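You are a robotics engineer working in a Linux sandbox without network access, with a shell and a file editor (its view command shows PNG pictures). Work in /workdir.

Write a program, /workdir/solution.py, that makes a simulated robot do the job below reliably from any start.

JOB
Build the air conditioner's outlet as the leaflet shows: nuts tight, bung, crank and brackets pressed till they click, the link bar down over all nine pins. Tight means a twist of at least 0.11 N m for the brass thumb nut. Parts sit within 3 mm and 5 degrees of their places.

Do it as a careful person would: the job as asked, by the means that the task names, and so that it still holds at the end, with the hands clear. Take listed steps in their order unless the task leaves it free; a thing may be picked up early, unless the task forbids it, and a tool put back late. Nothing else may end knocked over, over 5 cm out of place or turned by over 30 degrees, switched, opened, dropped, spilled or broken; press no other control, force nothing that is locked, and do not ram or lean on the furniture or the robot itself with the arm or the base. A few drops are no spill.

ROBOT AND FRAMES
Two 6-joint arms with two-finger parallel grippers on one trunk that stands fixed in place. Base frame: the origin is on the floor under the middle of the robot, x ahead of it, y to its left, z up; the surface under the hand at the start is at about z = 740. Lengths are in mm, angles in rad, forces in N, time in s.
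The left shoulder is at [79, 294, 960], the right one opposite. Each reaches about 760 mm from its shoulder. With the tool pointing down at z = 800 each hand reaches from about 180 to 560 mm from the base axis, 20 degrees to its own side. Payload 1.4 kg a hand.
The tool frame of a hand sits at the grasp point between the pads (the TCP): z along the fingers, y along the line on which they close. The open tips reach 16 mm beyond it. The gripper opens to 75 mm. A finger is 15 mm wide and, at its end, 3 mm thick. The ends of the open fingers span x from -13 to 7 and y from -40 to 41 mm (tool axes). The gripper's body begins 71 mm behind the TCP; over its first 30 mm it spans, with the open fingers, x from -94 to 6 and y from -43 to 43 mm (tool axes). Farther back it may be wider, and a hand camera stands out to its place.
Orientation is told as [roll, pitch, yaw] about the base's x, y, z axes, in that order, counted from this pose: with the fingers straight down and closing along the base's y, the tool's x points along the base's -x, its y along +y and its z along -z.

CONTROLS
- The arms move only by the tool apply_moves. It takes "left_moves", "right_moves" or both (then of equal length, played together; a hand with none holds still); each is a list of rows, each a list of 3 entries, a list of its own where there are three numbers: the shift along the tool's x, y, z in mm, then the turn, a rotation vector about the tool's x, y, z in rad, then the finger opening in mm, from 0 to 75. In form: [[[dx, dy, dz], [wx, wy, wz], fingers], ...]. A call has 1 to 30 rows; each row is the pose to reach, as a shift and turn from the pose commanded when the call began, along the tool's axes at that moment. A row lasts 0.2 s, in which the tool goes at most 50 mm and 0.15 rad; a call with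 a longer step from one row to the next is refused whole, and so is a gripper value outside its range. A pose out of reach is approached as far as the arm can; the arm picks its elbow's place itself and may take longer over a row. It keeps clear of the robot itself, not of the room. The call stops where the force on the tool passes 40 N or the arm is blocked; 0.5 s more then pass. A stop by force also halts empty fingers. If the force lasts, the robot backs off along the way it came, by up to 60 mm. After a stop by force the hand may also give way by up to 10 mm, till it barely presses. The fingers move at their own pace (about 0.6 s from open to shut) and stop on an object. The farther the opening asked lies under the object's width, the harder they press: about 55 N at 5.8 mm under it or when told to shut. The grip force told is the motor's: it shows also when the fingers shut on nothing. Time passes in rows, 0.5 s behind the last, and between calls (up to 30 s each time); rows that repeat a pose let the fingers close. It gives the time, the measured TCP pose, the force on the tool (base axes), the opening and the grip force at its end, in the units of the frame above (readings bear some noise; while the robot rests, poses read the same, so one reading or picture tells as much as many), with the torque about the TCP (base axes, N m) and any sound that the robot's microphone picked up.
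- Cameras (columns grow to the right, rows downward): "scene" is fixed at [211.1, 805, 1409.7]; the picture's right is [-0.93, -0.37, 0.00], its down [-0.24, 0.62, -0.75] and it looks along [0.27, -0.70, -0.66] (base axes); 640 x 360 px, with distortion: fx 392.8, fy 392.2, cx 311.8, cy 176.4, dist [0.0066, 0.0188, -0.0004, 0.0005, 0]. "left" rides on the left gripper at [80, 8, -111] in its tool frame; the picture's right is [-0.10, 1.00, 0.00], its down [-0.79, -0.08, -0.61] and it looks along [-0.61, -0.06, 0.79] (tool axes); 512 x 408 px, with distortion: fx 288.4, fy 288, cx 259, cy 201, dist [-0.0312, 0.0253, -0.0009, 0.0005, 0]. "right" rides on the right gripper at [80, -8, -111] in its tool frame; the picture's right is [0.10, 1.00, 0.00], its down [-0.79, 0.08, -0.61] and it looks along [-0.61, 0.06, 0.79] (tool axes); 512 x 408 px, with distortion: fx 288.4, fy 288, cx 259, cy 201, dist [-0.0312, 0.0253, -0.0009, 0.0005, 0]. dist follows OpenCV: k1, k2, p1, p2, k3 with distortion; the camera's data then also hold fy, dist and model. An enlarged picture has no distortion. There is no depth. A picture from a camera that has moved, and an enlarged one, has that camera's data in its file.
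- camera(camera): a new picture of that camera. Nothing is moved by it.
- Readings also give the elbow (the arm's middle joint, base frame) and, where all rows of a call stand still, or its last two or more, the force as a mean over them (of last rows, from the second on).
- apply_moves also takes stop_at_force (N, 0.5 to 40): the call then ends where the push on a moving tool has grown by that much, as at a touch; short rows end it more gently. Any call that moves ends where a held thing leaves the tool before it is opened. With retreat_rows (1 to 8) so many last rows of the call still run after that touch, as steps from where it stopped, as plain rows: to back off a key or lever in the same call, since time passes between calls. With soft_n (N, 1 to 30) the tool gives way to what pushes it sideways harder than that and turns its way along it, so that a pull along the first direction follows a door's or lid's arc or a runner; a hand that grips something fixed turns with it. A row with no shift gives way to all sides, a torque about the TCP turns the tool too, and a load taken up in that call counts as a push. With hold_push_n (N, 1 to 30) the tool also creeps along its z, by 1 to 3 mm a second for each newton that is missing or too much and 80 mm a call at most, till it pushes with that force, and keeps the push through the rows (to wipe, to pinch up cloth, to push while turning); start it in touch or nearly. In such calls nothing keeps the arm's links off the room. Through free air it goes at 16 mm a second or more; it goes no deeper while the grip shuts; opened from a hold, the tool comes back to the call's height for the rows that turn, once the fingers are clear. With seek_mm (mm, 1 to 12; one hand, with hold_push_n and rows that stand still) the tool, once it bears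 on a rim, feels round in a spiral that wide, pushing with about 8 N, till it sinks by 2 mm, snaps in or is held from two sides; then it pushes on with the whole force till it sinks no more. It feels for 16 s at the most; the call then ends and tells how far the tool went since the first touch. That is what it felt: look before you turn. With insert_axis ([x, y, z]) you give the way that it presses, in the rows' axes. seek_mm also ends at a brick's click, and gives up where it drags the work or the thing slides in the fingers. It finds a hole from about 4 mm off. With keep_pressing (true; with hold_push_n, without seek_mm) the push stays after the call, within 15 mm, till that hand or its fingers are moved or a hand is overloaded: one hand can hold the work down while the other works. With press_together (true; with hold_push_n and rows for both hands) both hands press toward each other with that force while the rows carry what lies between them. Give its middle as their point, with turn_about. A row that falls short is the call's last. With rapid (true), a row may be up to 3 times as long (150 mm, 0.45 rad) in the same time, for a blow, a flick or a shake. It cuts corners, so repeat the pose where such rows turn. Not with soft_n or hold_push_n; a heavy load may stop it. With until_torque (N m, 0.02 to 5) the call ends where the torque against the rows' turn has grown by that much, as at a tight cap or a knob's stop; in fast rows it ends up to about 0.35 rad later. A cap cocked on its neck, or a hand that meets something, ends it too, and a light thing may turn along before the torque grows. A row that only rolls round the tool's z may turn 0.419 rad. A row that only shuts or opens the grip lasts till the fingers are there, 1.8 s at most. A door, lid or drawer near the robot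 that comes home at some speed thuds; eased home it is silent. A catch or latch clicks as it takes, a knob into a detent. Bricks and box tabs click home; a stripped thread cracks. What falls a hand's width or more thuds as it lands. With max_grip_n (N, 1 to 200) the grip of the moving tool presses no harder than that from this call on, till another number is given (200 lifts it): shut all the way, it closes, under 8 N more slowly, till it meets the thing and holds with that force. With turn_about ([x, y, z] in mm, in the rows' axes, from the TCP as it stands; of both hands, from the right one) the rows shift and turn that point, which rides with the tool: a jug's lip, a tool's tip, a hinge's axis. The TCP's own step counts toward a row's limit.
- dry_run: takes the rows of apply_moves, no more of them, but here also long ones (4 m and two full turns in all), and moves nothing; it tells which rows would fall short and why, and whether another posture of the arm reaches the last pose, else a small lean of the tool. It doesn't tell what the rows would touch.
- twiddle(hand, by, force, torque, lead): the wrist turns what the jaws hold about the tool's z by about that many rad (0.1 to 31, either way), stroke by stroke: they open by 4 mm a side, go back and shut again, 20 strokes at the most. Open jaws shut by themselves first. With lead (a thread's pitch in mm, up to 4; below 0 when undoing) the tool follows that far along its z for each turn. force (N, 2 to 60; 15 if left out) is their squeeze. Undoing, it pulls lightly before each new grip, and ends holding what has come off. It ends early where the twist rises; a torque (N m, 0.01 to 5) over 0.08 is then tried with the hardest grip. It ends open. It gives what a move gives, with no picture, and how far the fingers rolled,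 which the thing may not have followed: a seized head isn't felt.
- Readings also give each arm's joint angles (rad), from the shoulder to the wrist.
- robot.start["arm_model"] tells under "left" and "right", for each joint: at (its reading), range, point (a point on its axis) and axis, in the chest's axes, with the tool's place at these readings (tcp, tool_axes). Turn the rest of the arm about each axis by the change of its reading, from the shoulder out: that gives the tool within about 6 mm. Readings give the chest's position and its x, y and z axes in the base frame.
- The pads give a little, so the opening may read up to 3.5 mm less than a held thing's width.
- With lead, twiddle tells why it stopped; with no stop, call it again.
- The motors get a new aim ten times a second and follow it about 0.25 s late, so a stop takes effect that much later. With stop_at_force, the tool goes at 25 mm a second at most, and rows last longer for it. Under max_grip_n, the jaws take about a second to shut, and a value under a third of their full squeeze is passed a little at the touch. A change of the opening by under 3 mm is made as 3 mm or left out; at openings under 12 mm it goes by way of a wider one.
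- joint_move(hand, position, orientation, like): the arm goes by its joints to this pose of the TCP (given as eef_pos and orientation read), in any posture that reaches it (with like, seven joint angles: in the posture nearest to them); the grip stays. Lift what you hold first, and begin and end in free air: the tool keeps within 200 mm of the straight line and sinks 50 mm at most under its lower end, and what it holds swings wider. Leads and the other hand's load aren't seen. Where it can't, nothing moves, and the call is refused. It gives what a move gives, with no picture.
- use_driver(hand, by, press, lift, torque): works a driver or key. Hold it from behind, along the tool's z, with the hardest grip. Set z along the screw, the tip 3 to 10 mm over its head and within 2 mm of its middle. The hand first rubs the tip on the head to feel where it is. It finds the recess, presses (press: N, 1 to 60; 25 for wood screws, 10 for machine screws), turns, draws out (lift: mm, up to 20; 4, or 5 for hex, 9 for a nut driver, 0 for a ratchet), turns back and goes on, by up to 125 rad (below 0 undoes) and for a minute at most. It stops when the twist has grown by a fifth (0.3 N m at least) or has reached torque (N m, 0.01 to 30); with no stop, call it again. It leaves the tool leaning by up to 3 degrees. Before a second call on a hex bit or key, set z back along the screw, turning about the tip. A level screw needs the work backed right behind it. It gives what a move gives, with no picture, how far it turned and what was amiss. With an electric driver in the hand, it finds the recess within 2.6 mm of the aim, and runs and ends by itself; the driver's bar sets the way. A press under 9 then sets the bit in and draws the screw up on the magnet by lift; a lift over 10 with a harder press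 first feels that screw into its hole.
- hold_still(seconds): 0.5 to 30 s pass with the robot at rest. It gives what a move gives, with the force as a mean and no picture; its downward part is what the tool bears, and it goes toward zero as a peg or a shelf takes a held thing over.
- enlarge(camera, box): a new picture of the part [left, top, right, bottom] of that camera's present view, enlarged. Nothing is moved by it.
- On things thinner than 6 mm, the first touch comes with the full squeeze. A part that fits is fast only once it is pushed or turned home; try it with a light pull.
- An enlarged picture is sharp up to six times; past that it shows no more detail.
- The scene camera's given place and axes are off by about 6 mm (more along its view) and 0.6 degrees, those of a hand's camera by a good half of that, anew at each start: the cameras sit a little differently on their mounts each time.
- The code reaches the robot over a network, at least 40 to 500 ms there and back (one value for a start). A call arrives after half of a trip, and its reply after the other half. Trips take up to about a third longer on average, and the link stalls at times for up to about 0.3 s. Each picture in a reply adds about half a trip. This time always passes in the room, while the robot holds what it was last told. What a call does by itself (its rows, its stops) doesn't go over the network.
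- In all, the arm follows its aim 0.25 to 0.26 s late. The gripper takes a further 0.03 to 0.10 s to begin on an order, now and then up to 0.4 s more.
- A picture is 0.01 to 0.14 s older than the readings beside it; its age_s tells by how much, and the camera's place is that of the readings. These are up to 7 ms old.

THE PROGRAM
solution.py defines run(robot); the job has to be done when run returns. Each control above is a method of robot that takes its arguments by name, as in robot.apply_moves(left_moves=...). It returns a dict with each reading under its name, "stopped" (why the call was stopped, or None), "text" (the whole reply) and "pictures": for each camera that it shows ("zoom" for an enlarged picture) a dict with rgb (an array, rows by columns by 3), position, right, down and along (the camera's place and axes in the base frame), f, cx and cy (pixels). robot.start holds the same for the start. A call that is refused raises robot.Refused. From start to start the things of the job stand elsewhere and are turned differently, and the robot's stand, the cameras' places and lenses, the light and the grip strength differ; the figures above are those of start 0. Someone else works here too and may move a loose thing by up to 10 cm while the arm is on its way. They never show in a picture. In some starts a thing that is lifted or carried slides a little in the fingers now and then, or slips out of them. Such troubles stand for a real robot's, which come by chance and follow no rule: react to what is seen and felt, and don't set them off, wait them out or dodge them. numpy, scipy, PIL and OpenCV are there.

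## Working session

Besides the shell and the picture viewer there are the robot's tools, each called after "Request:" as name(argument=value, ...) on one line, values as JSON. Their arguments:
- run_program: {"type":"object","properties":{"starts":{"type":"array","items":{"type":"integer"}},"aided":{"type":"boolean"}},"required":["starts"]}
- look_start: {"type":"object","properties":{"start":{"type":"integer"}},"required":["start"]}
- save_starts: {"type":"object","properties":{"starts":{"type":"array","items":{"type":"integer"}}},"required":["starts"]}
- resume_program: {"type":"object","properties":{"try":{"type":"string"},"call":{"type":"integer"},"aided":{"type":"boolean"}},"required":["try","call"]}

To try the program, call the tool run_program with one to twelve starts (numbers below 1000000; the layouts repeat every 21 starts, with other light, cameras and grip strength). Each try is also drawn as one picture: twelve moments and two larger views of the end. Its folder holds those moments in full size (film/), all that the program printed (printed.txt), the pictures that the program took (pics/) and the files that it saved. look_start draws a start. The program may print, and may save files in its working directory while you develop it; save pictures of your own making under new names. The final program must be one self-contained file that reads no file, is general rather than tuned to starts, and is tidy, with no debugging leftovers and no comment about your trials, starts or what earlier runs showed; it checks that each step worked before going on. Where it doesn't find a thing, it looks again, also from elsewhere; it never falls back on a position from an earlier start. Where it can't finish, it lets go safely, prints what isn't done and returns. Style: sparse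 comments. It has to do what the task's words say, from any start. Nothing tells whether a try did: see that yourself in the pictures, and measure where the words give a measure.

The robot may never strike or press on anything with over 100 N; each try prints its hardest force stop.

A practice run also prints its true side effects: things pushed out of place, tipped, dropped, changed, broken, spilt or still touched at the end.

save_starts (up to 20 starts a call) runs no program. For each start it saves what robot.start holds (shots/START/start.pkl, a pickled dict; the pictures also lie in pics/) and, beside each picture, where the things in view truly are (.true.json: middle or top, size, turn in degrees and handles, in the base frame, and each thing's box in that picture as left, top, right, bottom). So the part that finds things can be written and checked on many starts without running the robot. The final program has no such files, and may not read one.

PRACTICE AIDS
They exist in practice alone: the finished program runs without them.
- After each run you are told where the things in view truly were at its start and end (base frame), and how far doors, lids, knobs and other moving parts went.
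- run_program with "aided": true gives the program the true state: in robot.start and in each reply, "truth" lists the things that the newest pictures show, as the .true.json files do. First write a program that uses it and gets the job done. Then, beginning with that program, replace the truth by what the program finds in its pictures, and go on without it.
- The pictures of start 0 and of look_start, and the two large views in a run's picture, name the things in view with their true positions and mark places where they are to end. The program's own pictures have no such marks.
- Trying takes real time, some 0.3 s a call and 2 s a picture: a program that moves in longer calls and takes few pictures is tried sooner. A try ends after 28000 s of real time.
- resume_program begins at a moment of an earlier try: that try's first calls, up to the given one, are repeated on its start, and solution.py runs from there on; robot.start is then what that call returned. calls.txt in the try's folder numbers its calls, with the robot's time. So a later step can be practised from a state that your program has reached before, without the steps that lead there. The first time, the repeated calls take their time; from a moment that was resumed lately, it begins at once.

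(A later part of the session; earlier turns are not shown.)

```bash
cd /workdir && cat src/see.py
```

```text
# ---------------------------------------------------------------- pictures and edge models

class View:
    """An undistorted picture; T is where its camera is thought to be."""

    def __init__(self, picture, T):
        img = np.ascontiguousarray(picture['rgb'])
        self.f = vec(picture['f'], picture.get('fy', picture['f']))
        self.c = vec(picture['cx'], picture['cy']) - 0.5
        if picture.get('dist') is not None:
            K = np.array([[self.f[0], 0, self.c[0]], [0, self.f[1], self.c[1]], [0, 0, 1]])
            mx, my = cv2.initUndistortRectifyMap(K, np.array(picture['dist'], float), None, K,
                                                 img.shape[1::-1], cv2.CV_32FC1)
            img = cv2.remap(img, mx, my, cv2.INTER_CUBIC, borderMode=cv2.BORDER_REPLICATE)
        self.raw = img
        self.img = cv2.GaussianBlur(img.astype(np.float32), (0, 0), 0.8)
        self.h, self.w = img.shape[:2]
        self.T = T
        self.blocked = np.zeros((self.h, self.w), bool)
        self.colours = self.load = self._grain = None

    def grain(self):
        """The edges' directions as doubled angles, nearly regardless of their contrast."""
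        if self._grain is None:
            gx, gy = (cv2.Sobel(self.img, cv2.CV_32F, *d, scale=1 / 8) for d in ((1, 0), (0, 1)))
            xx, yy, xy = (gx * gx).mean(2), (gy * gy).mean(2), (gx * gy).mean(2)
            self._grain = np.dstack([xx - yy, 2 * xy]) / (xx + yy + 9)[..., None]
        return self._grain * ~self.blocked[..., None]

    def window(self, middle, half, size):
        """The geometry of a square cut from the picture and scaled to size, and its pixels here."""
        cut, scale = copy.copy(self), size / (2 * half)
        cut.f, cut.c, cut.w, cut.h = self.f * scale, (self.c - middle + half) * scale, size, size
        return cut, np.stack(np.meshgrid(*[np.arange(size)] * 2), -1) / scale + middle - half

    def pixels(self, local):
        return local[..., :2] / np.maximum(local[..., 2:], 1.0) * self.f + self.c

    def project(self, pts):
        return self.pixels(apply(inv(self.T), pts))

    def on_plane(self, uv, z):
        d = (np.asarray(uv, float) - self.c) / self.f
        d = np.concatenate([d, np.ones(d.shape[:-1] + (1,))], -1) @ self.T[:3, :3].T
        return self.T[:3, 3] + d * ((z - self.T[2, 3]) / np.minimum(d[..., 2:], -0.02))

    def free(self, uv, margin=2):
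        ok = ((uv > margin) & (uv < vec(self.w, self.h) - 1 - margin)).all(-1)
        i = np.where(ok[..., None], uv + 0.5, 0).astype(int)
        return ok & ~self.blocked[i[..., 1], i[..., 0]]


def sample(img, uv):
    uv = uv.astype(np.float32)
    return cv2.remap(img, uv[..., 0], uv[..., 1], cv2.INTER_LINEAR, borderMode=cv2.BORDER_REPLICATE)


def circle(r, n=24, at=(0, 0)):
    a = np.arange(n) * 2 * math.pi / n
    return np.stack([np.cos(a), np.sin(a)], 1) * r + at


def oblong(x0, x1, y0, y1, r=0.0):
    if r == 0:
        return np.array([[x1, y1], [x0, y1], [x0, y0], [x1, y0]], float)
    mids = [(x1 - r, y1 - r), (x0 + r, y1 - r), (x0 + r, y0 + r), (x1 - r, y0 + r)]
    a = np.arange(5) * math.pi / 8
    return np.concatenate([np.stack([np.cos(a + k * math.pi / 2), np.sin(a + k * math.pi / 2)], 1) * r + m
                           for k, m in enumerate(mids)])


def level(outline, z):
    return np.column_stack([outline, np.full(len(outline), float(z))])


def slab(outline, z0, z1):
    return [level(outline, z0), level(outline, z1)]


def block(x0, x1, y0, y1, z0, z1, r=0.0):
    return slab(oblong(x0, x1, y0, y1, r), z0, z1)


def turned(profile, at=(0, 0), n=24):
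    return [level(circle(r, n, at), z) for r, z in profile]


def rod(r, z0, z1, at=(0, 0)):
    return turned([(r, z0), (r, z1)], at)


def moved(T, rings):
    return [apply(T, r) for r in rings]


class Shape:
    """Convex solids, each a stack of rings, and the rims of holes in them."""

    def __init__(self, solids, holes=(), step=2.0):
        self.solids = solids
        self.hulls = []
        edges = []
        for rings in solids:
            rings = np.array(rings)
            nxt = np.roll(rings, -1, 1)
            side = np.cross(nxt[1:] - rings[:-1], rings[1:] - nxt[:-1])
            side /= np.linalg.norm(side, axis=2, keepdims=True) + 1e-12
            top = unit(np.cross(rings[-1], nxt[-1]).sum(0))
            foot = -unit(np.cross(rings[0], nxt[0]).sum(0))
            n = rings.shape[1]
            faces = np.concatenate([np.tile(foot, (1, n, 1)), side, np.tile(top, (1, n, 1))])
            normals = np.vstack([side.reshape(-1, 3), top, foot])
            self.hulls.append((normals, (rings.reshape(-1, 3) @ normals.T).max(0)))
            for a, b, n1, n2 in ((rings, nxt, faces[:-1], faces[1:]),
                                 (rings[:-1], rings[1:], side, np.roll(side, 1, 1))):
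                e = np.concatenate([a, b, n1, n2], 2).reshape(-1, 12)
                edges.append(np.column_stack([e, np.zeros(len(e))]))
        for rim in holes:
            nxt = np.roll(rim, -1, 0)
            n = np.tile(unit(np.cross(rim, nxt).sum(0)), (len(rim), 1))
            edges.append(np.column_stack([rim, nxt, n, n, np.ones(len(rim))]))
        self.edges = E = np.vstack(edges)
        length = np.linalg.norm(E[:, 3:6] - E[:, :3], axis=1)
        count = np.where(length > 0.15, np.ceil(length / step), 0).astype(int)
        self.of = k = np.repeat(np.arange(len(E)), count)
        self.at = (np.arange(len(k)) - np.repeat(np.cumsum(count) - count, count) + 0.5) / count[k]
        self.tangent = (E[k, 3:6] - E[k, :3]) / length[k, None]
        self.points = E[k, :3] + self.at[:, None] * (E[k, 3:6] - E[k, :3])
        self.length = length[k] / count[k]
        self.n1, self.n2, self.rim = E[k, 6:9], E[k, 9:12], E[k, 12] > 0
        self.crease = (self.n1 * self.n2).sum(1) < 0.85
        self.corners = np.vstack([np.vstack(r) for r in solids])

    def keep(self, which):
        for name in ('of', 'at', 'tangent', 'points', 'length', 'n1', 'n2', 'rim', 'crease'):
            setattr(self, name, getattr(self, name)[which])

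    def hides(self, pts, eye, skin=0.12):
        hidden = np.zeros(len(pts), bool)
        for normals, offsets in self.hulls:
            a = pts @ normals.T - offsets + skin
            b = eye @ normals.T - offsets + skin
            t = a / np.where(np.abs(a - b) < 1e-9, 1e-9, a - b)
            enter = np.where(a > 0, np.where(b > 0, 2, t), 0).max(1)
            leave = np.where((b > 0) & (a <= 0), t, 1).min(1)
            hidden |= enter < leave
        return hidden

    def seen(self, eye, outline=False):
        """The edge points that show from eye."""
        ray = eye - self.points
        f1, f2 = (self.n1 * ray).sum(1) > 0, (self.n2 * ray).sum(1) > 0
        k = np.flatnonzero((f1 != f2) | (f1 & (self.rim | (self.crease & (not outline)))))
        out = (self.n1[k] + self.n2[k]) * 0.15
        return k[~self.hides(self.points[k] + out, eye)], f1 != f2


def disc(r):
    return cv2.getStructuringElement(cv2.MORPH_ELLIPSE, (2 * int(r) + 1,) * 2)


def silhouette(solids, view, T, grow=0, floor=-1e9):
    m = np.zeros((view.h, view.w), np.uint8)
    C = inv(view.T)
    for rings in solids:
        local = apply(C, np.maximum(apply(T, np.vstack(rings)), (-1e9, -1e9, floor)))
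        if local[:, 2].min() > 10:
            uv = np.clip(view.pixels(local), -8000, 8000)
            cv2.fillConvexPoly(m, cv2.convexHull(np.round(uv * 16).astype(np.int32)), 1, shift=4)
    return (cv2.dilate(m, disc(grow)) if grow else m) > 0


def edge_points(shape, view, T, outline=False, screens=()):
    """Visible edge points with their pixels and outward normals in the picture."""
    C = inv(view.T) @ T
    eye = inv(C)[:3, 3]
    k, contour = shape.seen(eye, outline)
    P = apply(C, shape.points[k])
    uv = view.pixels(P)
    keep = view.free(uv) & (P[:, 2] > 30)
    for other, To in screens:
        if keep.any():
            keep[keep] = ~other.hides(apply(inv(To) @ T, shape.points[k[keep]]),
                                      apply(inv(To), view.T[:3, 3]), -0.6)
    k, P, uv = k[keep], P[keep], uv[keep]
    t = view.pixels(P + 0.1 * shape.tangent[k] @ C[:3, :3].T) - uv
    size = np.linalg.norm(t, axis=1) + 1e-9
    n = np.stack([t[:, 1], -t[:, 0]], 1) / size[:, None]
    out = np.where(shape.rim[k, None], np.cross(shape.tangent[k], shape.n1[k]), shape.n1[k] + shape.n2[k])
    n *= np.where(((view.pixels(P + 0.1 * out @ C[:3, :3].T) - uv) * n).sum(1) < 0, -1, 1)[:, None]
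    return k, uv, n, size * 10 * shape.length[k], contour[k]


def edge_search(img, uv, n, reach, sign):
    """Offset along n to the likeliest edge, and its strength; sign > 0 asks for darker inside."""
    s = np.arange(-math.ceil(reach) - 2, math.ceil(reach) + 3.0)
    t = np.stack([-n[:, 1], n[:, 0]], 1)
    line = uv[:, None] + s[None, :, None] * n[:, None]
    prof = sum(sample(img, line + d * t[:, None]) for d in (-1.2, 0, 1.2)).reshape(len(uv), len(s), -1) / 3
    g = (prof[:, 2:] - prof[:, :-2]) / 2
    mag = np.sqrt((g * g).mean(2))
    mag = np.where(g.sum(2) * sign[:, None] < 0, 0, mag)
    mid = mag[:, 1:-1]
    peak = (mid >= mag[:, :-2]) & (mid > mag[:, 2:])
    worth = peak * mid / (mid + 6.0) * np.exp(-0.5 * (s[2:-2] / (0.7 * reach)) ** 2)
    j = worth.argmax(1)
    i = np.arange(len(uv))
    a, b, c = mag[i, j], mag[i, j + 1], mag[i, j + 2]
    return s[j + 2] + np.clip(0.5 * (a - c) / np.minimum(a - 2 * b + c, -1e-6), -0.5, 0.5), b * (worth[i, j] > 0)


class Fit:
    """A pose with its covariance (in the pivot's axes) and the share of edges that agree."""

    def __init__(self, T, cov, score, amount):
        self.T, self.cov, self.score, self.amount = T, cov, score, amount


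def fit(shape, views, T0, sigma, pivot=None, reaches=(12, 8, 5, 3, 2), outline=False, dark=0,
        screens=(), start=None):
    """Refines T0 on the pictures' edges; sigma is how far it may be off, in the pivot's axes."""
    P = np.eye(4) if pivot is None else pivot
    sigma = np.asarray(sigma, float)
    prior = np.diag(1 / (sigma * vec(1, 1, 1, DEG, DEG, DEG)) ** 2) if sigma.ndim == 1 else np.linalg.inv(sigma)
    T, H, score, amount = (T0 if start is None else start), prior, 0.0, 0.0
    pts = apply(inv(P), shape.points)
    for reach in reaches:
        found = []
        for view in views:
            k, uv, n, length, contour = edge_points(shape, view, T, outline, screens)
            if len(k):
                sign = np.where(shape.rim[k], 1 if dark <= 0 else -1, dark * contour)
                d, g = edge_search(view.img, uv, n, reach, sign)
                found.append((view, k, uv + d[:, None] * n, n, np.minimum(length / 6, 1), g, contour | shape.rim[k]))
        if not found:
            return Fit(T, np.linalg.inv(prior), 0.0, 0.0)
        for spread in (0.6 * reach, 0.4 * reach, 0.25 * reach):
            H, b = prior.copy(), -prior @ log(inv(T0 @ P) @ T @ P)
            agree = amount = 0.0
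            for view, k, target, n, share, g, sure in found:
                C = inv(view.T) @ T @ P
                X = apply(C, pts[k])
                r = ((target - view.pixels(X)) * n).sum(1)
                a = n * view.f / X[:, 2:]
                a = np.column_stack([a, -(a * X[:, :2]).sum(1) / X[:, 2]]) @ C[:3, :3]
                J = np.column_stack([a, np.cross(pts[k], a)])
                w = share * g * g / (g * g + 9) / (1 + (r / spread) ** 2) ** 2 / max(spread, 0.7) ** 2
                H += J.T @ (J * w[:, None])
                b += J.T @ (w * r)
                agree += (share * sure * (np.abs(r) < 1.5) * (g > 1.5)).sum()
                amount += (share * sure).sum()
            T = T @ P @ exp(np.linalg.solve(H, b)) @ inv(P)
            score = agree / max(amount, 1e-6)
    return Fit(T, np.linalg.inv(H), score, amount)


def slides(view, uv, n, weight, spread, blur):
    """The shifts in the picture at which these edges find most of their like."""
    far = int(min(3.5 * math.sqrt(np.linalg.eigvalsh(spread)[1]), 200))
    grain = np.pad(cv2.GaussianBlur(view.grain(), (0, 0), blur), ((far, far), (far, far), (0, 0)))
    corner = np.round(uv).astype(int)
    angle = np.column_stack([n[:, 0] ** 2 - n[:, 1] ** 2, 2 * n[:, 0] * n[:, 1]])
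    lo = corner.min(0)
    stencil = np.zeros(tuple(np.ptp(corner, axis=0)[::-1] + 1) + (2,), np.float32)
    np.add.at(stencil, tuple((corner - lo).T[::-1]), angle * (weight / weight.sum())[:, None])
    window = grain[lo[1]:lo[1] + len(stencil) + 2 * far, lo[0]:lo[0] + stencil.shape[1] + 2 * far]
    worth = cv2.matchTemplate(np.ascontiguousarray(window, np.float32), stencil, cv2.TM_CCORR)
    d = np.stack(np.meshgrid(*[np.arange(-far, far + 1.0)] * 2), -1)
    worth *= np.exp(-np.einsum('abi,ij,abj->ab', d, np.linalg.inv(spread), d) / 40).astype(np.float32)
    peaks = np.argwhere((worth == cv2.dilate(worth, disc(4))) & (worth >= 0.6 * worth.max()))
    return [d[p] for p in sorted(map(tuple, peaks), key=lambda p: -worth[p])[:4]]


def locate(shape, view, T, cov, pivot, tint=None, **how):
    """Like fit, but searches as far as cov allows; tint marks the pixels of the shape's colour."""
    def edges(T):
        return edge_points(shape, view, T, how.get('outline', False), how.get('screens', ()))

    def worth(found):
        share = 1.0
        if tint is not None:
            k, uv, n, length, contour = edges(found.T)
            if contour.any():
                inner = (uv - 2.5 * n)[None, contour]
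                share = 0.5 + 0.5 * np.average(sample(tint.astype(np.float32), inner)[0], weights=length[contour] + 1e-6)
        return found.score * found.amount ** 0.3 * share

    best, most = Fit(T, cov, 0.0, 0.0), 0.0
    draws = np.random.default_rng(0).standard_normal((4, 6)) @ np.linalg.cholesky(cov).T
    for draw in [np.zeros(6)] + [s * d for d in draws for s in (1, -1)]:
        guess = T @ pivot @ exp(draw) @ inv(pivot)
        k, uv, n, length, contour = edges(guess)
        if len(k) < 8:
            break
        C = inv(view.T) @ guess @ pivot
        pts = apply(inv(pivot), shape.points[k])
        A = np.stack([(view.pixels(apply(C @ exp(d), pts)) - uv) / d.sum() for d in np.diag(0.01 * MM_DEG)], 2)
        mean = A.mean(0)
        spread = mean @ cov @ mean.T + np.eye(2)
        rest = math.sqrt(np.einsum('pik,kl,pil->p', A - mean, cov, A - mean).mean())
        reach = min(max(2.0 * rest + 2.5, 4.0), 22.0)
        reaches = [reach] + [r for r in (15, 10, 7, 4.5) if r < 0.8 * reach] + [3, 2]
        shifts = []
        if spread.trace() > 4:
            shifts = slides(view, uv, n, length * np.where(contour | shape.rim[k], 1, 0.4), spread, min(1 + 0.6 * rest, 6))
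        for d in shifts + [np.zeros(2)] * all(np.hypot(*d) > 3 for d in shifts):
            start = guess @ pivot @ exp(cov @ mean.T @ np.linalg.solve(spread, d)) @ inv(pivot)
            found = fit(shape, [view], T, cov, pivot, reaches, start=start, **how)
            found.worth = worth(found)
            if found.worth > most:
                best, most = found, found.worth
        if best.score > 0.88 or rest < 3:
            break
    return best
```

```bash
cd /workdir && cat src/parts.py src/belief.py
```

```text
# ---------------------------------------------------------------- what the things look like

ACROSS = rot_z(math.pi / 2) @ rot_x(math.pi / 2)
RAIL_Y, RAIL_TOP = 13.0, 15.0
VANE_X = [-185.0 + 40 * i for i in range(8)]
STUD_X = (132.0, 184.0)
MOTOR_X = 158.0
DRAIN = (-20.0, 42.0)
SOCKETS = ((-195.0, -39.0), (195.0, -39.0))
BAR_HOLES = [-171.5 + 40 * i for i in range(8)] + [171.5]
VANE_NESTS = [(x, y) for x in (-120, -40, 40, 120) for y in (-22, 22)]


def base_shape():
    solids = [block(-205, 205, -63, 63.3, 3.9, 4.2), block(-205, 111.9, 2, 24, 4.2, RAIL_TOP),
              block(-205, 111.7, 60.2, 63.35, 4.2, 22.4), rod(9.1, 4.2, 13.1, DRAIN)]
    holes = [level(circle(4.3, 16, (x, RAIL_Y)), RAIL_TOP) for x in VANE_X] + [level(circle(5.2, 20, DRAIN), 13.1)]
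    for x, y in SOCKETS:
        solids.append(block(x - 9, x + 9, y - 15.9, y + 15.9, 4.2, 15, 2))
        holes.append(level(oblong(x - 4.3, x + 4.3, y - 10.3, y + 10.3), 15))
    for x in STUD_X:
        solids += [rod(5.9, 4.2, 22, (x, RAIL_Y)), turned([(2.55, 22), (2.55, 37), (2.0, 37.9)], (x, RAIL_Y))]
    return Shape(solids, holes, 2.5)


def vane_shape():
    blade = np.array([[21.4, 12.2], [21.4, 55.7], [1.9, 55.7], [-22.8, 43.7], [-24.85, 39.5], [-24.85, 19.2],
                      [-19.9, 12.2]])
    return Shape([turned([(2.6, 0), (3.73, 1.3), (3.73, 10)]), rod(9, 10, 12), moved(ACROSS, slab(blade, -1.16, 1.16)),
                  rod(4.6, 51.7, 55.8, (0, 17)), turned([(2.18, 55.8), (2.18, 64.1), (0.5, 67)], (0, 17))], step=1.2)


def crank_shape():
    return Shape([rod(6.5, 0, 35), block(-4.7, 4.7, 0, 21.6, 29.2, 34.99, 4),
                  turned([(2.2, 35), (2.2, 43), (0.6, 46)], (0, 17))], step=1)


def bracket_shape():
    tenon = [level(oblong(-2.8, 2.8, -8.8, 8.8), 0), level(oblong(-4, 4, -10, 10), 1.6),
             level(oblong(-4, 4, -10, 10), 10.3)]
    return Shape([tenon, block(-5.9, 5.9, -15, 15, 10.3, 22.8), block(-5.9, 5.9, 5.4, 15, 22.8, 35),
                  block(-5.9, 5.9, -15, -5.4, 22.8, 35)], step=1)


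def motor_shape():
    round_end, square_end = oblong(-33, 33, -6.9, 6.9, 6), oblong(-33, 33, -6.9, 6.9, 3)
    plate = np.vstack([round_end[:5], square_end[5:15], round_end[15:]])
    return Shape([rod(14.1, 0, 18.2), slab(plate, 18.2, 19.4), rod(4.4, 19.4, 20.5),
                  turned([(2.5, 20.5), (2.5, 30.4), (1.9, 31)])],
                 [level(circle(3.3, 16, (x, 0)), 19.4) for x in (-26, 26)], step=1)


def bung_shape():
    return Shape([turned([(3.6, 0), (4.6, 1), (4.6, 6.9)]), turned([(8.5, 6.9), (8.5, 17), (7.5, 18)])], step=1)


def nut_shape():
    return Shape([rod(6.2, 0, 4.6), turned([(9.9, 4.6), (9.9, 13.2), (9.1, 14)])], [level(circle(2.8, 16), 14)], step=1)


def bar_shape():
    blocks = [block(x - 11.7, x + 11.7, -6.9, 6.9, 4.9, 10.6) for x in (-111.5, -31.5, 48.5)]
    return Shape([block(-180, 180, -7, 7, 0, 4.9, 3.5)] + blocks,
                 [level(circle(2.93, 16, (x, 0)), 4.9) for x in BAR_HOLES])


def louvre_shape():
    y = np.linspace(1, -1, 9)
    section = np.vstack([np.column_stack([21 * y, 1.1 + 7.5 * (1 - y * y)]), [[-21, 0], [21, 0]]])
    return Shape([moved(ACROSS, slab(section, -186, 186)), block(186, 203, -5, 5, 0, 6), block(-203, -186, -5, 5, 0, 6)])


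def rack_shape():
    return Shape([block(-150, 150, -62, 62, 0, 7.5)] + [block(x - 2.5, x + 2.5, -60, 60, 7.5, 18) for x in (-120, 120)],
                 step=4)


def vane_block_shape():
    return Shape([block(-150, 150, -45, 45, 0, 15)], [level(circle(4.4, 16, p), 15) for p in VANE_NESTS], step=3)


def parts_block_shape():
    holes = [circle(5.5, 16, (-115, 25)), circle(14.6, 24, (46, 0))]
    holes += [oblong(104.5, 125.5, y - 4.5, y + 4.5) for y in (-25, 25)]
    return Shape([block(-150, 150, -51.5, 51.5, 0, 15), rod(2.3, 15, 25, (-115, -25))],
                 [level(h, 15) for h in holes], step=3)


def finger_solids(opening):
    """Each finger as tip, middle and root, in the tool's axes."""
    solids = []
    for side in (1, -1):
        def ring(z, x0, x1, y0, y1):
            return level(oblong(x0, x1, *sorted(side * (opening / 2 + 0.14 + y) for y in (y0, y1))), z)
        knee, middle = ring(-11.4, -26.2, 6.8, 0, 7.5), ring(-33, -49.1, 7.3, 2.6, 16)
        solids += [[knee, ring(15, -6.3, 7, 0, 2.7), ring(16, -3.1, 5.6, 0, 2.4)], [middle, knee],
                   [ring(-54, -84, 7.5, 4, 25), middle]]
    return solids


def gripper_solids(opening):
    reach = max(opening / 2 + 28, 44)
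    return finger_solids(opening) + [block(-96, 8, -reach, reach, -72, -52), block(-96, 8, -46, 46, -92, -72)]


def leaflet_shape():
    return Shape([moved(rot_x(-29 * DEG), block(-210, 210, 0, 1, 0, 297))], step=8)


BEAM = [block(-80, 165, y, y + 43, 793, 853) for y in range(-430, 430, 43)]
MAT, DARK, PALE, WOOD, BRASS, ORANGE, RED, BLUE = range(1, 9)


class Kind:
    """A sort of thing. ups are the directions in it that can point up when it is at rest, turn is the
    angle after which it looks the same (0: round), and blur and scale_blur tell how far one
    picture's fit may be off (mm and degrees; share of the distance)."""

    def __init__(self, name, shape, colour, count=1, ups=((0, 0, 1),), turn=360, dark=0,
                 blur=(0.1, 0.1, 0.1, 0.7, 0.7, 0.5), scale_blur=0.006):
        self.name, self.shape, self.colour, self.count, self.turn = name, shape, colour, count, turn
        self.blur, self.scale_blur, self.dark = vec(*blur), scale_blur, dark
        self.low, self.high = shape.corners.min(0), shape.corners.max(0)
        self.middle, self.radius = (self.low + self.high) / 2, np.linalg.norm(self.high - self.low) / 2
        self.rests = [self.set_down(pose(R=Rotation.align_vectors([UP], [unit(vec(*up))])[0].as_matrix())) for up in ups]

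    def set_down(self, R):
        """The pose with that turn in which it rests over the origin."""
        return shift(*-apply(R, self.middle)[:2], -apply(R, self.shape.corners)[:, 2].min()) @ R


LARGE = dict(blur=(0.12, 0.12, 0.12, 0.06, 0.06, 0.03), scale_blur=0.001)
LONG = dict(blur=(0.1, 0.1, 0.1, 0.15, 0.15, 0.03), scale_blur=0.001)
ROUGH = dict(blur=(0.5, 0.5, 0.5, 0.2, 0.2, 0.2))
ANY_WAY = ((0, 0, 1), (1, 0, 0), (0, 0, -1))
BASE = Kind('base', base_shape(), PALE, **LARGE)
LEAFLET = Kind('leaflet', leaflet_shape(), PALE, blur=(3, 3, 3, 1, 1, 1), scale_blur=0.02)
RACK = Kind('rack', rack_shape(), WOOD, turn=180, **ROUGH)
VANE_BLOCK = Kind('vane block', vane_block_shape(), WOOD, turn=180, blur=(0.2, 0.2, 0.2, 0.1, 0.1, 0.1), scale_blur=0.003)
PARTS_BLOCK = Kind('parts block', parts_block_shape(), WOOD, **ROUGH)
BAR = Kind('link bar', bar_shape(), BLUE, **LONG)
LOUVRE = Kind('louvre', louvre_shape(), PALE, turn=180, **LONG)
BUNG = Kind('bung', bung_shape(), RED, ups=ANY_WAY, turn=0)
MOTOR = Kind('motor', motor_shape(), PALE)
NUT = Kind('nut', nut_shape(), BRASS, 2, ANY_WAY, turn=0)
CRANK = Kind('crank', crank_shape(), ORANGE,
             ups=[(0, 0, 1)] + [(math.sin(a * DEG), math.cos(a * DEG), 0) for a in (96, -96, 60, -60, 30, -30, 0)])
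VANE = Kind('vane', vane_shape(), DARK, 8, ((0, 0, 1), (1, -0.05, 0.12), (-1, -0.05, 0.12)), dark=1)
BRACKET = Kind('bracket', bracket_shape(), PALE, 2, ANY_WAY + ((0, 1, 0),), turn=180)
SMALL = (BUNG, NUT, CRANK, BRACKET, MOTOR, VANE)
KINDS = SMALL + (BASE, LEAFLET, RACK, VANE_BLOCK, PARTS_BLOCK, BAR, LOUVRE)
BOARDS = {BASE: 4.2, RACK: 7.5, VANE_BLOCK: 15.0, PARTS_BLOCK: 15.0}
HOLLOWS = {VANE_BLOCK: [(x, y, 6, 5.0) for x, y in VANE_NESTS],
           PARTS_BLOCK: [(-115, 25, 7, 8.0), (46, 0, 15, 4.0), (115, 25, 10, 4.7), (115, -25, 10, 4.7)]}


class Thing:
    def __init__(self, kind, T=None):
        self.kind, self.T, self.held, self.seat, self.worth = kind, T, False, None, 0.0

    def middle(self):
        return apply(self.T, self.kind.middle)


# The leaflet's steps: the part, its places on the base, and how far it goes in from the first touch.
STEPS = ((BUNG, [shift(*DRAIN, 6.2)], 6.9),
         (MOTOR, [shift(MOTOR_X, RAIL_Y, 3.9)], 15.8),
         (NUT, [shift(x, RAIL_Y, 23.3) for x in STUD_X], 14.6),
         (CRANK, [shift(MOTOR_X, RAIL_Y, 25.6)], 9.3),
         (VANE, [shift(x, RAIL_Y, 5) for x in VANE_X[3::-1]], 10.0),
         (VANE, [shift(x, RAIL_Y, 5) for x in VANE_X[:3:-1]], 10.0),
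         (BAR, [shift(-13.5, RAIL_Y + 17, 60.8)], 11.2),
         (BRACKET, [shift(x, y, 4.7) for x, y in SOCKETS], 10.3),
         (LOUVRE, [shift(0, SOCKETS[0][1], 27.5)], 12.2))


# ---------------------------------------------------------------- where the hands and things truly are

LINK_MASS = (1.0, 1.0, 0.4, 0.35, 0.9)
LINK_CENTRE = ((0, 0, 132), (-50, 0, 120), (0, 0, 60), (0, 0, 20), (15, 0, 70))
JOINT_AXIS = (2, 1, 1, 1, 0, 2)


def joint_lines(hand, q):
    F = frames(hand, q)
    return F, np.array([f[:3, 3] for f in F[:6]]), np.array([f[:3, k] for f, k in zip(F, JOINT_AXIS)])


def weight_torque(hand, q):
    F, points, axes = joint_lines(hand, q)
    torque = np.zeros(6)
    for i, (mass, centre) in enumerate(zip(LINK_MASS, LINK_CENTRE)):
        arm = apply(F[i + 1], centre) - points[:i + 2]
        torque[:i + 2] += 9.81e-3 * mass * (arm[:, 0] * axes[:i + 2, 1] - arm[:, 1] * axes[:i + 2, 0])
    return torque


def about(point, x):
    """A small motion x, given in the room's axes about point."""
    return pose(point) @ exp(x) @ pose(-point)


def carried(R, origin, p):
    """How p moves with a small motion that is given in the axes R about origin."""
    return np.block([[R, np.cross(R.T, p - origin).T], [np.zeros((3, 3)), R]])


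class Belief:
    """One Kalman filter over the joints' errors, the camera mounts and the poses of the things.

    A joint's error is an offset, a sag under weight, a once-a-turn ripple and a local rest that
    fades as the arm moves on; the arm's foot may be off as well."""

    SIZE = 42
    LOCAL, ROOT, MOUNT = slice(24, 30), slice(30, 36), slice(36, 42)
    LOCAL_SPREAD = vec(0.07, 0.07, 0.09, 0.15, 0.15, 0.15) * DEG
    MEAN = np.concatenate([vec(0, 0.4, -0.3, 1, 0, 0) * DEG, vec(0, 0.02, 0.1, 0.3, 0.75, 0.2) * DEG, np.zeros(18),
                           vec(0, 0, 0.5, 0, -0.65, 0) * MM_DEG, np.zeros(6)])
    SPREAD = np.concatenate([vec(0.35, 0.2, 0.2, 2, 1.3, 2.3) * DEG, vec(0, 0.02, 0.03, 0.08, 0.2, 0.8) * DEG,
                             np.full(12, 0.12 * DEG), LOCAL_SPREAD, vec(12, 10, 2, 0.15, 0.15, 0.3) * MM_DEG,
                             vec(3.5, 2.5, 4, 0.3, 0.3, 0.3) * MM_DEG])

    def __init__(self, start):
        self.told = {hand: inv(read_pose(hand, start)) @ camera_pose(start['pictures'][hand]) for hand in SIDE}
        self.first = {hand: i * self.SIZE for i, hand in enumerate(SIDE)}
        self.x = np.tile(self.MEAN, 2)
        self.P = np.diag(np.tile(self.SPREAD, 2) ** 2)
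        self.q = {hand: read_joints(hand, start) for hand in SIDE}
        self.things = []
        for hand, q in self.q.items():
            T = forward(hand, q)
            J = self.hand_motion(hand, q, T[:3, 3])[:3]
            J[:, self.part(hand, self.MOUNT)] = 0
            S, noise = J @ self.P @ J.T, np.eye(3) * 4.0 ** 2
            self.learn(J, S + noise, T[:3, 3] - (T @ self.error(hand, q))[:3, 3], 0)

    def part(self, hand, which=slice(0, SIZE)):
        return slice(self.first[hand] + which.start, self.first[hand] + which.stop)

    def fade(self, hand, q):
        return math.exp(-np.linalg.norm(q - self.q[hand]) / 0.6)

    def terms(self, hand, q):
        return np.array([np.ones(6), weight_torque(hand, q), np.sin(q), np.cos(q), np.full(6, self.fade(hand, q))])

    def flex(self, hand):
        """How far the links bend about each joint, per N m."""
        return np.maximum(self.x[self.part(hand, slice(6, 12))], 0)

    def error(self, hand, q):
        """The true tool pose in the axes of the pose that is read."""
        x = self.x[self.part(hand)]
        dq = (self.terms(hand, q) * x[:30].reshape(5, 6)).sum(0)
        return inv(forward(hand, q)) @ about(root(hand), x[self.ROOT]) @ forward(hand, q + dq)

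    def mount(self, hand):
        return exp(self.x[self.part(hand, self.MOUNT)]) @ self.told[hand]

    def camera(self, view):
        return view.read @ self.error(view.hand, view.q) @ self.mount(view.hand)

    def move_to(self, hand, q):
        keep = self.fade(hand, q) * 0.98
        k = self.part(hand, self.LOCAL)
        self.x[k] *= keep
        self.P[k] *= keep
        self.P[:, k] *= keep
        self.P[k, k] += np.diag(self.LOCAL_SPREAD ** 2) * (1 - keep ** 2)
        self.q[hand] = q

    def slot(self, thing):
        i = 2 * self.SIZE + 6 * self.things.index(thing)
        return slice(i, i + 6)

    def put(self, thing, T, spread, axes=None):
        """Forgets what was known of the thing's pose."""
        if thing not in self.things:
            self.things.append(thing)
            self.P = np.pad(self.P, (0, 6))
        k = self.slot(thing)
        self.P[k] = 0
        self.P[:, k] = 0
        thing.T = T
        self.loosen(thing, spread, axes=axes)

    def forget(self, thing):
        if thing in self.things:
            self.P = np.delete(np.delete(self.P, self.slot(thing), 0), self.slot(thing), 1)
            self.things.remove(thing)

    @contextlib.contextmanager
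    def trial(self):
        """What is learnt meanwhile is forgotten afterwards."""
        x, P, things, poses = self.x.copy(), self.P.copy(), list(self.things), [t.T for t in self.things]
        try:
            yield
        finally:
            self.x, self.P, self.things = x, P, things
            for thing, T in zip(things, poses):
                thing.T = T

    def loosen(self, thing, spread, origin=None, axes=None):
        k = self.slot(thing)
        p = thing.T[:3, 3]
        J = carried(np.eye(3) if axes is None else axes[:3, :3], p if origin is None else origin, p)
        self.P[k, k] += J @ np.diag((np.asarray(spread) * MM_DEG) ** 2) @ J.T

    def reframe(self, thing, hand, q, tool, taken):
        """A held thing's pose is kept in the tool's axes, any other in the room's."""
        self.move_to(hand, q)
        world = thing.T if taken else tool @ thing.T
        J = self.hand_motion(hand, q, world[:3, 3])
        J[:, self.part(hand, self.MOUNT)] = 0
        k, R = self.slot(thing), np.kron(np.eye(2), tool[:3, :3])
        F = np.eye(len(self.P))
        F[k] = R.T @ (F[k] - J) if taken else R @ F[k] + J
        self.P = F @ self.P @ F.T
        thing.T, thing.held = (inv(tool) @ world if taken else world), taken

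    def hand_motion(self, hand, q, p):
        """How a point p that rides with the camera moves as each unknown changes."""
        F, points, axes = joint_lines(hand, q)
        joint = np.vstack([np.cross(axes, p - points).T, axes.T])
        J = np.zeros((6, len(self.P)))
        J[:, self.part(hand)] = np.hstack([joint * t for t in self.terms(hand, q)] +
                                          [carried(np.eye(3), root(hand), p), carried(F[6][:3, :3], F[6][:3, 3], p)])
        return J

    def learn(self, J, S, motion, cov):
        K = self.P @ J.T @ np.linalg.inv(S)
        step = K @ motion
        self.P -= K @ (S - cov) @ K.T
        self.P = (self.P + self.P.T) / 2
        self.x += step[:len(self.x)]
        for thing in self.things:
            thing.T = about(thing.T[:3, 3], step[self.slot(thing)]) @ thing.T

    def match(self, view, thing, screens=()):
        """Fits the thing in the picture; the result goes to accept if it is good."""
        if thing.held:
            view.T = self.mount(view.hand)
            J = np.zeros((6, len(self.P)))
            J[:, self.part(view.hand, self.MOUNT)] = -carried(np.eye(3), np.zeros(3), thing.T[:3, 3])
        else:
            view.T = self.camera(view)
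            J = -self.hand_motion(view.hand, view.q, thing.T[:3, 3])
        J[:, self.slot(thing)] = np.eye(6)
        ray = thing.T[:3, 3] - view.T[:3, 3]
        S = J @ self.P @ J.T + np.diag((thing.kind.blur * MM_DEG) ** 2)
        S[:3, :3] += np.outer(ray, ray) * thing.kind.scale_blur ** 2
        pivot = pose(R=thing.T[:3, :3].T)
        tint = None if view.colours is None else view.colours == thing.kind.colour
        found = locate(thing.kind.shape, view, thing.T, S, pivot, tint, dark=thing.kind.dark, screens=screens)
        found.update = J, S, log(inv(thing.T @ pivot) @ found.T @ pivot), found.cov
        found.surprise = found.update[2] @ np.linalg.solve(S, found.update[2])
        view.T = self.camera(view)
        return found

    def accept(self, view, found):
        self.learn(*found.update)
        view.T = self.camera(view)

    def match_fingers(self, hand, views):
        """Finds the camera's true mount from the fingers in its pictures."""
        J = np.zeros((6, len(self.P)))
        J[:, self.part(hand, self.MOUNT)] = -np.eye(6)
        for view in views:
            tips = Shape([s for s in finger_solids(view.opening) if s[0][0, 2] > -40], step=1.5)
            tips.keep((tips.points[:, 2] > -28) & (np.abs(tips.points[:, 2] + 11.4) > 0.05))
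            view.T = self.mount(hand)
            view.blocked[:] = False
            S = J @ self.P @ J.T + np.diag((0.08 * MM_DEG) ** 2)
            found = locate(tips, view, np.eye(4), S, np.eye(4), dark=1, outline=True)
            if found.score < 0.5:
                return False
            self.learn(J, S, log(found.T), found.cov)
        return True
```

```bash
cd /workdir && cat src/scene.py
```

```text
# ---------------------------------------------------------------- finding things

GRID_X, GRID_Y, CELL = np.arange(60, 1000, 4.0), np.arange(-720, 800, 4.0), 4.0
Blob = collections.namedtuple('Blob', 'p mm patch middle known')


def colours(view, white):
    hue, sat, val = cv2.split(cv2.cvtColor((view.img / white).astype(np.float32), cv2.COLOR_RGB2HSV))
    hue = (hue + 30) % 360 - 30
    out = np.zeros(hue.shape, np.uint8)
    out[(sat < 0.1) | (sat < 0.25) & (hue > 15) & (hue < 105)] = PALE
    out[(hue >= 105) & (hue < 180) & (sat >= 0.1) & (sat < 0.4)] = MAT
    out[(val < 0.3) & (out != MAT) | (val < 0.23)] = DARK
    out[(hue > 17) & (hue < 40) & (sat > 0.3) & (val > 0.2)] = WOOD
    for colour, lo, hi, least in ((BRASS, 34, 60, 0.6), (ORANGE, 15, 34, 0.65), (RED, -15, 15, 0.5), (BLUE, 200, 230, 0.45)):
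        out[(hue >= lo) & (hue < hi) & (sat > least) & (val > 0.08)] = colour
    return out


def plan_view(views, masks, z):
    """For each cell of the plane at height z, the share of the pictures whose mask covers it."""
    pts = np.stack(np.meshgrid(GRID_X, GRID_Y, [z], indexing='ij'), -1)[:, :, 0]
    share, weight = np.zeros((2,) + pts.shape[:2], np.float32)
    for view, mask in zip(views, masks):
        local = apply(inv(view.T), pts)
        uv = view.pixels(local)
        w = view.free(uv) * (local[..., 2] > 30) * (100 / np.linalg.norm(local, axis=2)) ** 3
        share += w * sample(mask.astype(np.float32), uv)
        weight += w
    return share / (weight + 1e-5)


def oblongs(share, length, width, most):
    """Places and headings at which an oblong of that size stands out."""
    n = int(math.hypot(length, width) / 2 / CELL) + 7
    x, y = np.meshgrid(*[np.arange(-n, n + 1) * CELL] * 2, indexing='ij')
    yaws = np.arange(0, math.pi, min(5 * DEG, width / length))
    worth = []
    for a in yaws:
        out = np.maximum(np.abs(x * math.cos(a) + y * math.sin(a)) - length / 2,
                         np.abs(y * math.cos(a) - x * math.sin(a)) - width / 2)
        inside, ring = out < 0, (out > 4) & (out < 22)
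        worth.append(cv2.filter2D(share, -1, inside / inside.sum() - ring / ring.sum(), borderType=cv2.BORDER_CONSTANT))
    which, worth = np.argmax(worth, 0), np.max(worth, 0)
    peaks = np.argwhere((worth == cv2.dilate(worth, disc(12))) & (worth > 0.25))
    peaks = sorted(map(tuple, peaks), key=lambda p: -worth[p])[:most]
    return [shift(GRID_X[i], GRID_Y[j]) @ rot_z(yaws[which[i, j]]) for i, j in peaks]


def level_pivot(kind, T):
    return pose(kind.middle, T[:3, :3].T)


class Scene:
    """What lies where, as far as the pictures have shown it."""

    def __init__(self, belief):
        self.belief, self.things, self.white, self.base = belief, [], {}, None
        self.bare, self.strange = np.zeros((2, len(GRID_X), len(GRID_Y)), bool)
        self.outline = oblong(GRID_X[0], GRID_X[-1], GRID_Y[0], GRID_Y[-1])
        self.mistaken = []

    def all(self, kind):
        return [t for t in self.things if t.kind is kind]

    def loose(self, kind):
        return [t for t in self.all(kind) if t.seat is None and not t.held]

    def forget(self, thing):
        self.belief.forget(thing)
        if thing in self.things:
            self.things.remove(thing)

    def standing(self, but=None):
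        for thing in self.things:
            if thing.seat is not None and thing is not but:
                thing.T = self.base.T @ thing.seat
        return [t for t in self.things if not t.held and t is not but]

    def paint(self, view):
        if view.colours is None:
            white = self.white.get(view.hand)
            view.colours = colours(view, np.percentile(view.img[~view.blocked], 93, axis=0) if white is None else white)
        return view.colours

    def screens(self, view, thing, T):
        """The other things that may hide some of this one."""
        found = []
        tool = view.T @ inv(self.belief.mount(view.hand))
        ray = apply(T, thing.kind.middle) - view.T[:3, 3]
        for other in self.standing(thing) + [t for t in [view.load] if t and t.held and t is not thing]:
            To = tool @ other.T if other.held else other.T
            d = apply(To, other.kind.middle) - view.T[:3, 3]
            beside = np.linalg.norm(d - ray * np.clip(d @ ray / (ray @ ray), 0, 1))
            if beside < other.kind.radius + thing.kind.radius and other.kind is not LEAFLET:
                found.append((other.kind.shape, To))
        return found

    def see(self, view, thing, least=0.55):
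        """Refines the thing's pose on this picture, if it shows there about as expected."""
        view.T = self.belief.camera(view)
        self.paint(view)
        found = self.belief.match(view, thing, () if thing.held else self.screens(view, thing, thing.T))
        found.shown = found.amount > 8
        found.good = found.shown and found.score >= least and found.surprise < 60
        if found.good:
            self.belief.accept(view, found)
        return found

    def find_large(self, kind, views, least=0.4):
        thing = (self.all(kind) + [Thing(kind)])[0]
        masks = []
        for view in views:
            view.T = self.belief.camera(view)
            mask = (self.paint(view) == kind.colour) & self.telling(view, kind.colour)
            for other in self.standing(thing):
                if other.kind.colour == kind.colour and (other.kind is not LEAFLET or kind is not BASE):
                    mask &= ~silhouette(other.kind.shape.solids, view, other.T, 3)
            masks.append(mask)
        aloft = kind in (BAR, LOUVRE)
        rest = TABLE + 15 * aloft
        length, width = (420, 130) if kind is LEAFLET else (kind.high - kind.low)[:2]
        share = plan_view(views, masks, rest + (0 if kind is LEAFLET else min(kind.high[2], 15) / 2))
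        if kind is LEAFLET:
            share = cv2.morphologyEx(share, cv2.MORPH_CLOSE, disc(4))
        places = oblongs(share, length, width, 3)
        laid = [t.T for t in self.all(BAR) + self.all(LOUVRE)]
        if kind is RACK and laid:
            between = shift(*np.mean(laid, 0)[:2, 3]) @ rot_z(heading(laid[0]))
            places = [T for T in places if gap(T, between)[0] < 110] + [between]
        spread = (25, 25, 2, 2, 2, 4) if kind is LEAFLET else (14, 4, 5, 1.5, 1, 2) if aloft else (20, 20, 1.5, 0.5, 0.5, 4)
        best = None
        for place in places:
            for flip in range(360 // kind.turn % 2 + 1):
                T = raised(place, rest) @ rot_z(flip * math.pi) @ shift(y=-width / 2 * (kind is LEAFLET))
                shown = sorted(views, key=lambda v: -silhouette(kind.shape.solids, v, T)[~v.blocked].sum())[:2]
                candidate, agree, amount = Thing(kind), 0.0, 0.0
                with self.belief.trial():
                    self.belief.put(candidate, T, spread, T)
                    for view in shown:
                        found = self.belief.match(view, candidate, self.screens(view, thing, T))
                        agree, amount = agree + found.score * found.amount, amount + found.amount
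                        if found.score > 0.5:
                            self.belief.accept(view, found)
                if agree / (amount + 10) > least:
                    least, best = agree / (amount + 10), candidate.T
            if least > 0.8:
                break
        if best is None:
            return None
        if aloft or kind is LEAFLET:
            self.belief.put(thing, best, (6, 4, 4, 1.5, 1, 1.5), best)
        else:
            self.belief.put(thing, shift(*best[:2, 3], TABLE) @ rot_z(heading(best)), (10, 10, 0.2, 0.05, 0.05, 2))
        if thing not in self.things:
            self.things.append(thing)
        thing.worth = least
        return thing

    def beneath(self, p):
        """The things that parts can rest on, each with how far p lies within its outline."""
        boards = [t for t in self.things if t.kind in BOARDS]
        return [(t, (t.kind.high - np.abs(apply(inv(t.T), p)))[:2].min()) for t in boards]

    def floors(self, p):
        """The heights that a part near p may rest at, each with the height of the surface around it."""
        found, covered = [], False
        for thing, inside in self.beneath(p):
            x, y, _ = apply(inv(thing.T), p)
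            top = TABLE + BOARDS[thing.kind]
            covered |= inside > 15
            if inside > -15:
                found.append((top, top))
                found += [(TABLE + z, top) for hx, hy, r, z in HOLLOWS.get(thing.kind, ())
                          if math.hypot(x - hx, y - hy) < r + 14]
        return found + [(TABLE, TABLE)] * (not covered)

    def inside(self, p):
        return cv2.pointPolygonTest(np.float32(self.outline), (float(p[0]), float(p[1])), True)

    def table(self):
        cells = np.zeros(self.bare.shape, np.uint8)
        cv2.fillConvexPoly(cells, np.int32((self.outline - (GRID_X[0], GRID_Y[0])) / CELL)[:, ::-1], 1)
        return cv2.erode(cells, disc(1)) > 0

    def telling(self, view, colour):
        """The pixels at which a part of that colour would stand out."""
        mask = ~view.blocked
        if colour in (PALE, DARK):
            p = view.on_plane(np.stack(np.meshgrid(np.arange(view.w), np.arange(view.h)), -1), TABLE)
            if colour == PALE:
                mask &= sample(np.pad(self.table(), 1).astype(np.uint8), (p[..., 1::-1] - (GRID_Y[0], GRID_X[0])) / CELL + 1) > 0
            mask &= ~silhouette(BEAM, view, np.eye(4), view.f[0] / 30)
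        return mask

    def blobs(self, view, colour, but=None):
        """Patches of that colour, of a part's size, that no known thing accounts for."""
        paint, known = self.paint(view), self.telling(view, colour)
        for other in self.standing(but):
            if other.kind.colour == colour:
                known &= ~silhouette(other.kind.shape.solids, view, other.T, view.f[0] / (25 if other.kind is LEAFLET else 110))
        mask = ((paint == colour) & known).astype(np.uint8)
        if colour == PALE:
            mask = cv2.morphologyEx(mask, cv2.MORPH_OPEN, disc(1 + view.f[0] / 700))
        mask = cv2.morphologyEx(mask, cv2.MORPH_CLOSE, disc(view.f[0] / 280))
        n, index, stats, middles = cv2.connectedComponentsWithStats(mask)
        found = []
        for i in np.flatnonzero(stats[1:, 4] > 20) + 1:
            p = view.on_plane(middles[i], TABLE + (35 if colour == DARK else 10))
            mm = apply(inv(view.T), p)[2] / view.f[0]
            near = mm * view.f[0] < 650 and self.inside(p) > -20 and shoulder_distance(nearest_hand(p), p) < 780
            if near and 70 < stats[i, 4] * mm * mm < 3500 and stats[i, 2:4].max() * mm < 100:
                away = cv2.distanceTransform((index != i).astype(np.uint8), cv2.DIST_L2, 3)
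                ground = [MAT] + [t.kind.colour for t, inside in self.beneath(p) if inside > -40 and t.kind.colour != colour]
                around = (away > 3) & (away < 4 + 8 / mm) & known
                if around.any() and np.isin(paint[around], ground).mean() > 0.3:
                    found.append(Blob(p, mm, index == i, middles[i], known))
        return found

    def identify(self, view, kind, blob, thing=None):
        """The pose of such a part that best explains the patch."""
        cut, uv = view.window(blob.middle, 1.5 * kind.radius / blob.mm, 56)
        target = sample(blob.patch.astype(np.float32), uv) > 0.5
        known = view.free(uv, 0) & (sample(blob.known.astype(np.float32), uv) > 0.5)

        def centre(mask):
            return np.argwhere(mask).mean(0)[::-1] if mask.any() else vec(28, 28)

        def overlap(T, surface):
            mask = silhouette(kind.shape.solids, cut, T, floor=surface) & known
            return (mask & target).sum() / max((mask | target).sum(), 1), centre(mask)

        def guess(rest, yaw, floor, surface):
            z = floor + apply(rest, kind.middle)[2]
            T = shift(*view.on_plane(blob.middle, z)[:2], floor) @ rot_z(yaw * DEG) @ rest
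            T = pose(cut.on_plane(aim, z) - cut.on_plane(overlap(T, surface)[1], z)) @ T
            bonus = 0.1 * min(blob.mm + 0.2, 1) * (rest[2, 2] > 0.99 and kind not in (CRANK, BRACKET))
            return overlap(T, surface)[0] + bonus, bonus, T, (rest, yaw, floor, surface)

        aim = centre(target)
        guesses = [guess(rest, yaw, *floor) for rest in kind.rests
                   for floor in self.floors(view.on_plane(blob.middle, TABLE + 8 + apply(rest, kind.middle)[2]))
                   for yaw in range(0, (kind.turn or 1) if abs(rest[2, 2]) > 0.99 else 360, 20)]
        guesses.sort(key=lambda g: -g[0])
        best, tried = None, []
        screens = self.screens(view, thing or Thing(kind), guesses[0][2])
        for share, bonus, T, (rest, yaw, floor, surface) in guesses:
            if share < max(0.4, guesses[0][0] - 0.2) or len(tried) == 8:
                break
            if any(np.abs(T[:3, 1:] - other[:3, 1:]).max(0) @ (1, 1, 0.15) < 0.55 for other in tried):
                continue
            tried.append(T)
            spins = kind.turn or abs(T[2, 2]) < 0.9
            T = max((guess(rest, yaw + d * bool(spins), floor, surface) for d in (0, -7, 7)), key=lambda g: g[0])[2]
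            reaches = [r for r in (14, 9, 6, 4) if r < 3.5 / blob.mm] + [3, 2, 2]
            found = fit(kind.shape, [view], T, (3, 3, 1.5, 1.5, 1.5, 10 if spins else 0.1), level_pivot(kind, T), reaches,
                        dark=kind.dark, screens=screens)
            found.worth = overlap(found.T, surface)[0] + 0.6 * found.score + bonus
            found.rest, found.floor = rest, floor
            if best is None or found.worth > best.worth:
                best = found
        return best

    def find_small(self, views, kinds=SMALL):
        """Adds the parts that are still missing."""
        for view in views:
            view.T = self.belief.camera(view)
        for colour in sorted({k.colour for k in kinds if len(self.all(k)) < k.count}):
            patches = [(view, blob) for view in views for blob in self.blobs(view, colour)]
            finds = []
            for view, blob in sorted(patches, key=lambda vb: vb[1].mm):
                if any(f.worth > 1.3 and (silhouette(k.shape.solids, view, f.T) & blob.patch).sum() > 0.3 * blob.patch.sum()
                       for k, f in finds):
                    continue
                for kind in (k for k in kinds if k.colour == colour and len(self.all(k)) < k.count):
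                    found = self.identify(view, kind, blob)
                    if found and found.score > 0.5 and self.inside(found.T[:3, 3]) > -8:
                        found.worth -= 0.002 * max(gap(found.T, self.base.T)[0] - 520, 0)
                        finds += [(kind, found)] * bool(found.worth > 0.9)
            for kind, found in sorted(finds, key=lambda kf: -kf[1].worth):
                thing = Thing(kind, found.T)
                taken = [t.middle() for t in self.standing() if t.kind in SMALL and t.kind.colour == colour]
                taken += [p for k, p in self.mistaken if k is kind and found.worth < 1.25]
                if len(self.all(kind)) < kind.count and all(np.linalg.norm((thing.middle() - p)[:2]) > 0.8 * kind.radius + 8
                                                            for p in taken):
                    thing.worth = found.worth
                    self.things.append(thing)

    def gone(self, view, thing):
        """Whether the picture shows the thing's place without it."""
        mask = silhouette(thing.kind.shape.solids, view, thing.T)
        whole, (u, v) = mask.sum(), view.project(thing.middle())
        if not (0 < u < view.w and 0 < v < view.h and whole > 40):
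            return False
        mask &= ~view.blocked
        for shape, T in self.screens(view, thing, thing.T):
            if T[2, 3] + shape.corners[:, 2].max() > TABLE + 26:
                mask &= ~silhouette(shape.solids[1:] if shape is BASE.shape else shape.solids, view, T)
        near = silhouette(thing.kind.shape.solids, view, thing.T, view.f[0] / 30 * (thing.kind in SMALL))
        return mask.sum() > 0.7 * whole and (near & (self.paint(view) == thing.kind.colour)).sum() < 0.2 * whole

    def review(self, view):
        """Brings the scene up to date with one wide picture."""
        for board in [t for t in self.things if t.kind in (BASE, VANE_BLOCK, PARTS_BLOCK)]:
            if (silhouette(board.kind.shape.solids[:1], view, board.T) & ~view.blocked).sum() > 6000:
                self.see(view, board, 0.7)
        for thing in [t for kind in SMALL for t in self.loose(kind) if self.gone(view, t)]:
            self.forget(thing)
        self.find_small([view])

    def examine(self, view, thing):
        """Finds out anew, from a close picture, how a small part lies."""
        kind = thing.kind
        blobs = [b for b in self.blobs(view, kind.colour, thing) if np.linalg.norm((b.p - thing.middle())[:2]) < kind.radius + 25]
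        finds = [f for f in (self.identify(view, kind, b, thing) for b in blobs) if f and f.worth > 0.95]
        if not finds:
            return False
        found = max(finds, key=lambda f: f.worth - 0.01 * gap(f.T, thing.T)[0])
        turn = found.T @ inv(found.rest)
        flat = shift(*turn[:2, 3], found.floor) @ rot_z(heading(turn)) @ found.rest
        stands = found.rest[2, 2] > 0.99
        spin = 0.1 if stands and not kind.turn else 4
        ways = [(flat, (4, 4, 0.4, 0.4, 0.4, spin) if stands else (4, 4, 0.7, 1.5, 1.5, spin), 0.07),
                (found.T, (4, 4, 4, 8, 8, spin), 0.0)]
        scores = []
        for T, spread, bonus in ways:
            with self.belief.trial():
                self.belief.put(thing, T, spread)
                scores.append(self.see(view, thing, 0).score + bonus)
        self.belief.put(thing, *ways[np.argmax(scores)][:2])
        thing.worth = found.worth
        return self.see(view, thing).good

    def study(self, views):
        """Makes what it can of a set of pictures."""
        for view in views:
            if self.base is None:
                self.base = self.find_large(BASE, [view], 0.75)
                if self.base:
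                    self.see(view, self.base)
        if self.base is None:
            return
        plates = {v: silhouette(BASE.shape.solids[:1], v, self.base.T) for v in views}
        for view in sorted(views, key=lambda v: -plates[v].sum()):
            view.T = self.belief.camera(view)
            plate = silhouette(BASE.shape.solids[:1], view, self.base.T) & ~view.blocked
            if plate.sum() > 2500 and self.see(view, self.base, 0.8).good and view.hand not in self.white:
                plate = silhouette(BASE.shape.solids[:1], view, self.base.T) & ~view.blocked
                self.white[view.hand] = np.percentile(view.img[plate], 70, axis=0)
            view.colours = None
        self.bare |= plan_view(views, [self.paint(v) == MAT for v in views], TABLE) > 0.6
        cells = np.argwhere(cv2.morphologyEx(self.bare.astype(np.uint8), cv2.MORPH_OPEN, disc(3)))
        if len(cells):
            self.outline = cv2.boxPoints(cv2.minAreaRect(np.float32(cells * CELL + (GRID_X[0], GRID_Y[0]))))
        for kind in (LOUVRE, BAR, VANE_BLOCK, PARTS_BLOCK, RACK, LEAFLET):
            if not self.all(kind) and self.find_large(kind, views):
                for view in views:
                    self.see(view, self.all(kind)[0], 0.7)
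        covered = plan_view(views, [~np.isin(self.paint(v), (MAT, DARK, 0)) for v in views], TABLE + 8) > 0.8
        self.find_small(views)
        covered = covered.astype(np.uint8)
        for thing in self.standing():
            cells = (apply(thing.T, thing.kind.shape.corners)[:, :2] - (GRID_X[0], GRID_Y[0])) / CELL
            hull = cv2.convexHull(np.int32(cells[:, ::-1]))
            cv2.fillConvexPoly(covered, hull, 0)
            cv2.polylines(covered, [hull], True, 0, 12)
        self.strange |= (cv2.morphologyEx(covered, cv2.MORPH_OPEN, disc(4)) > 0) & self.table()
```

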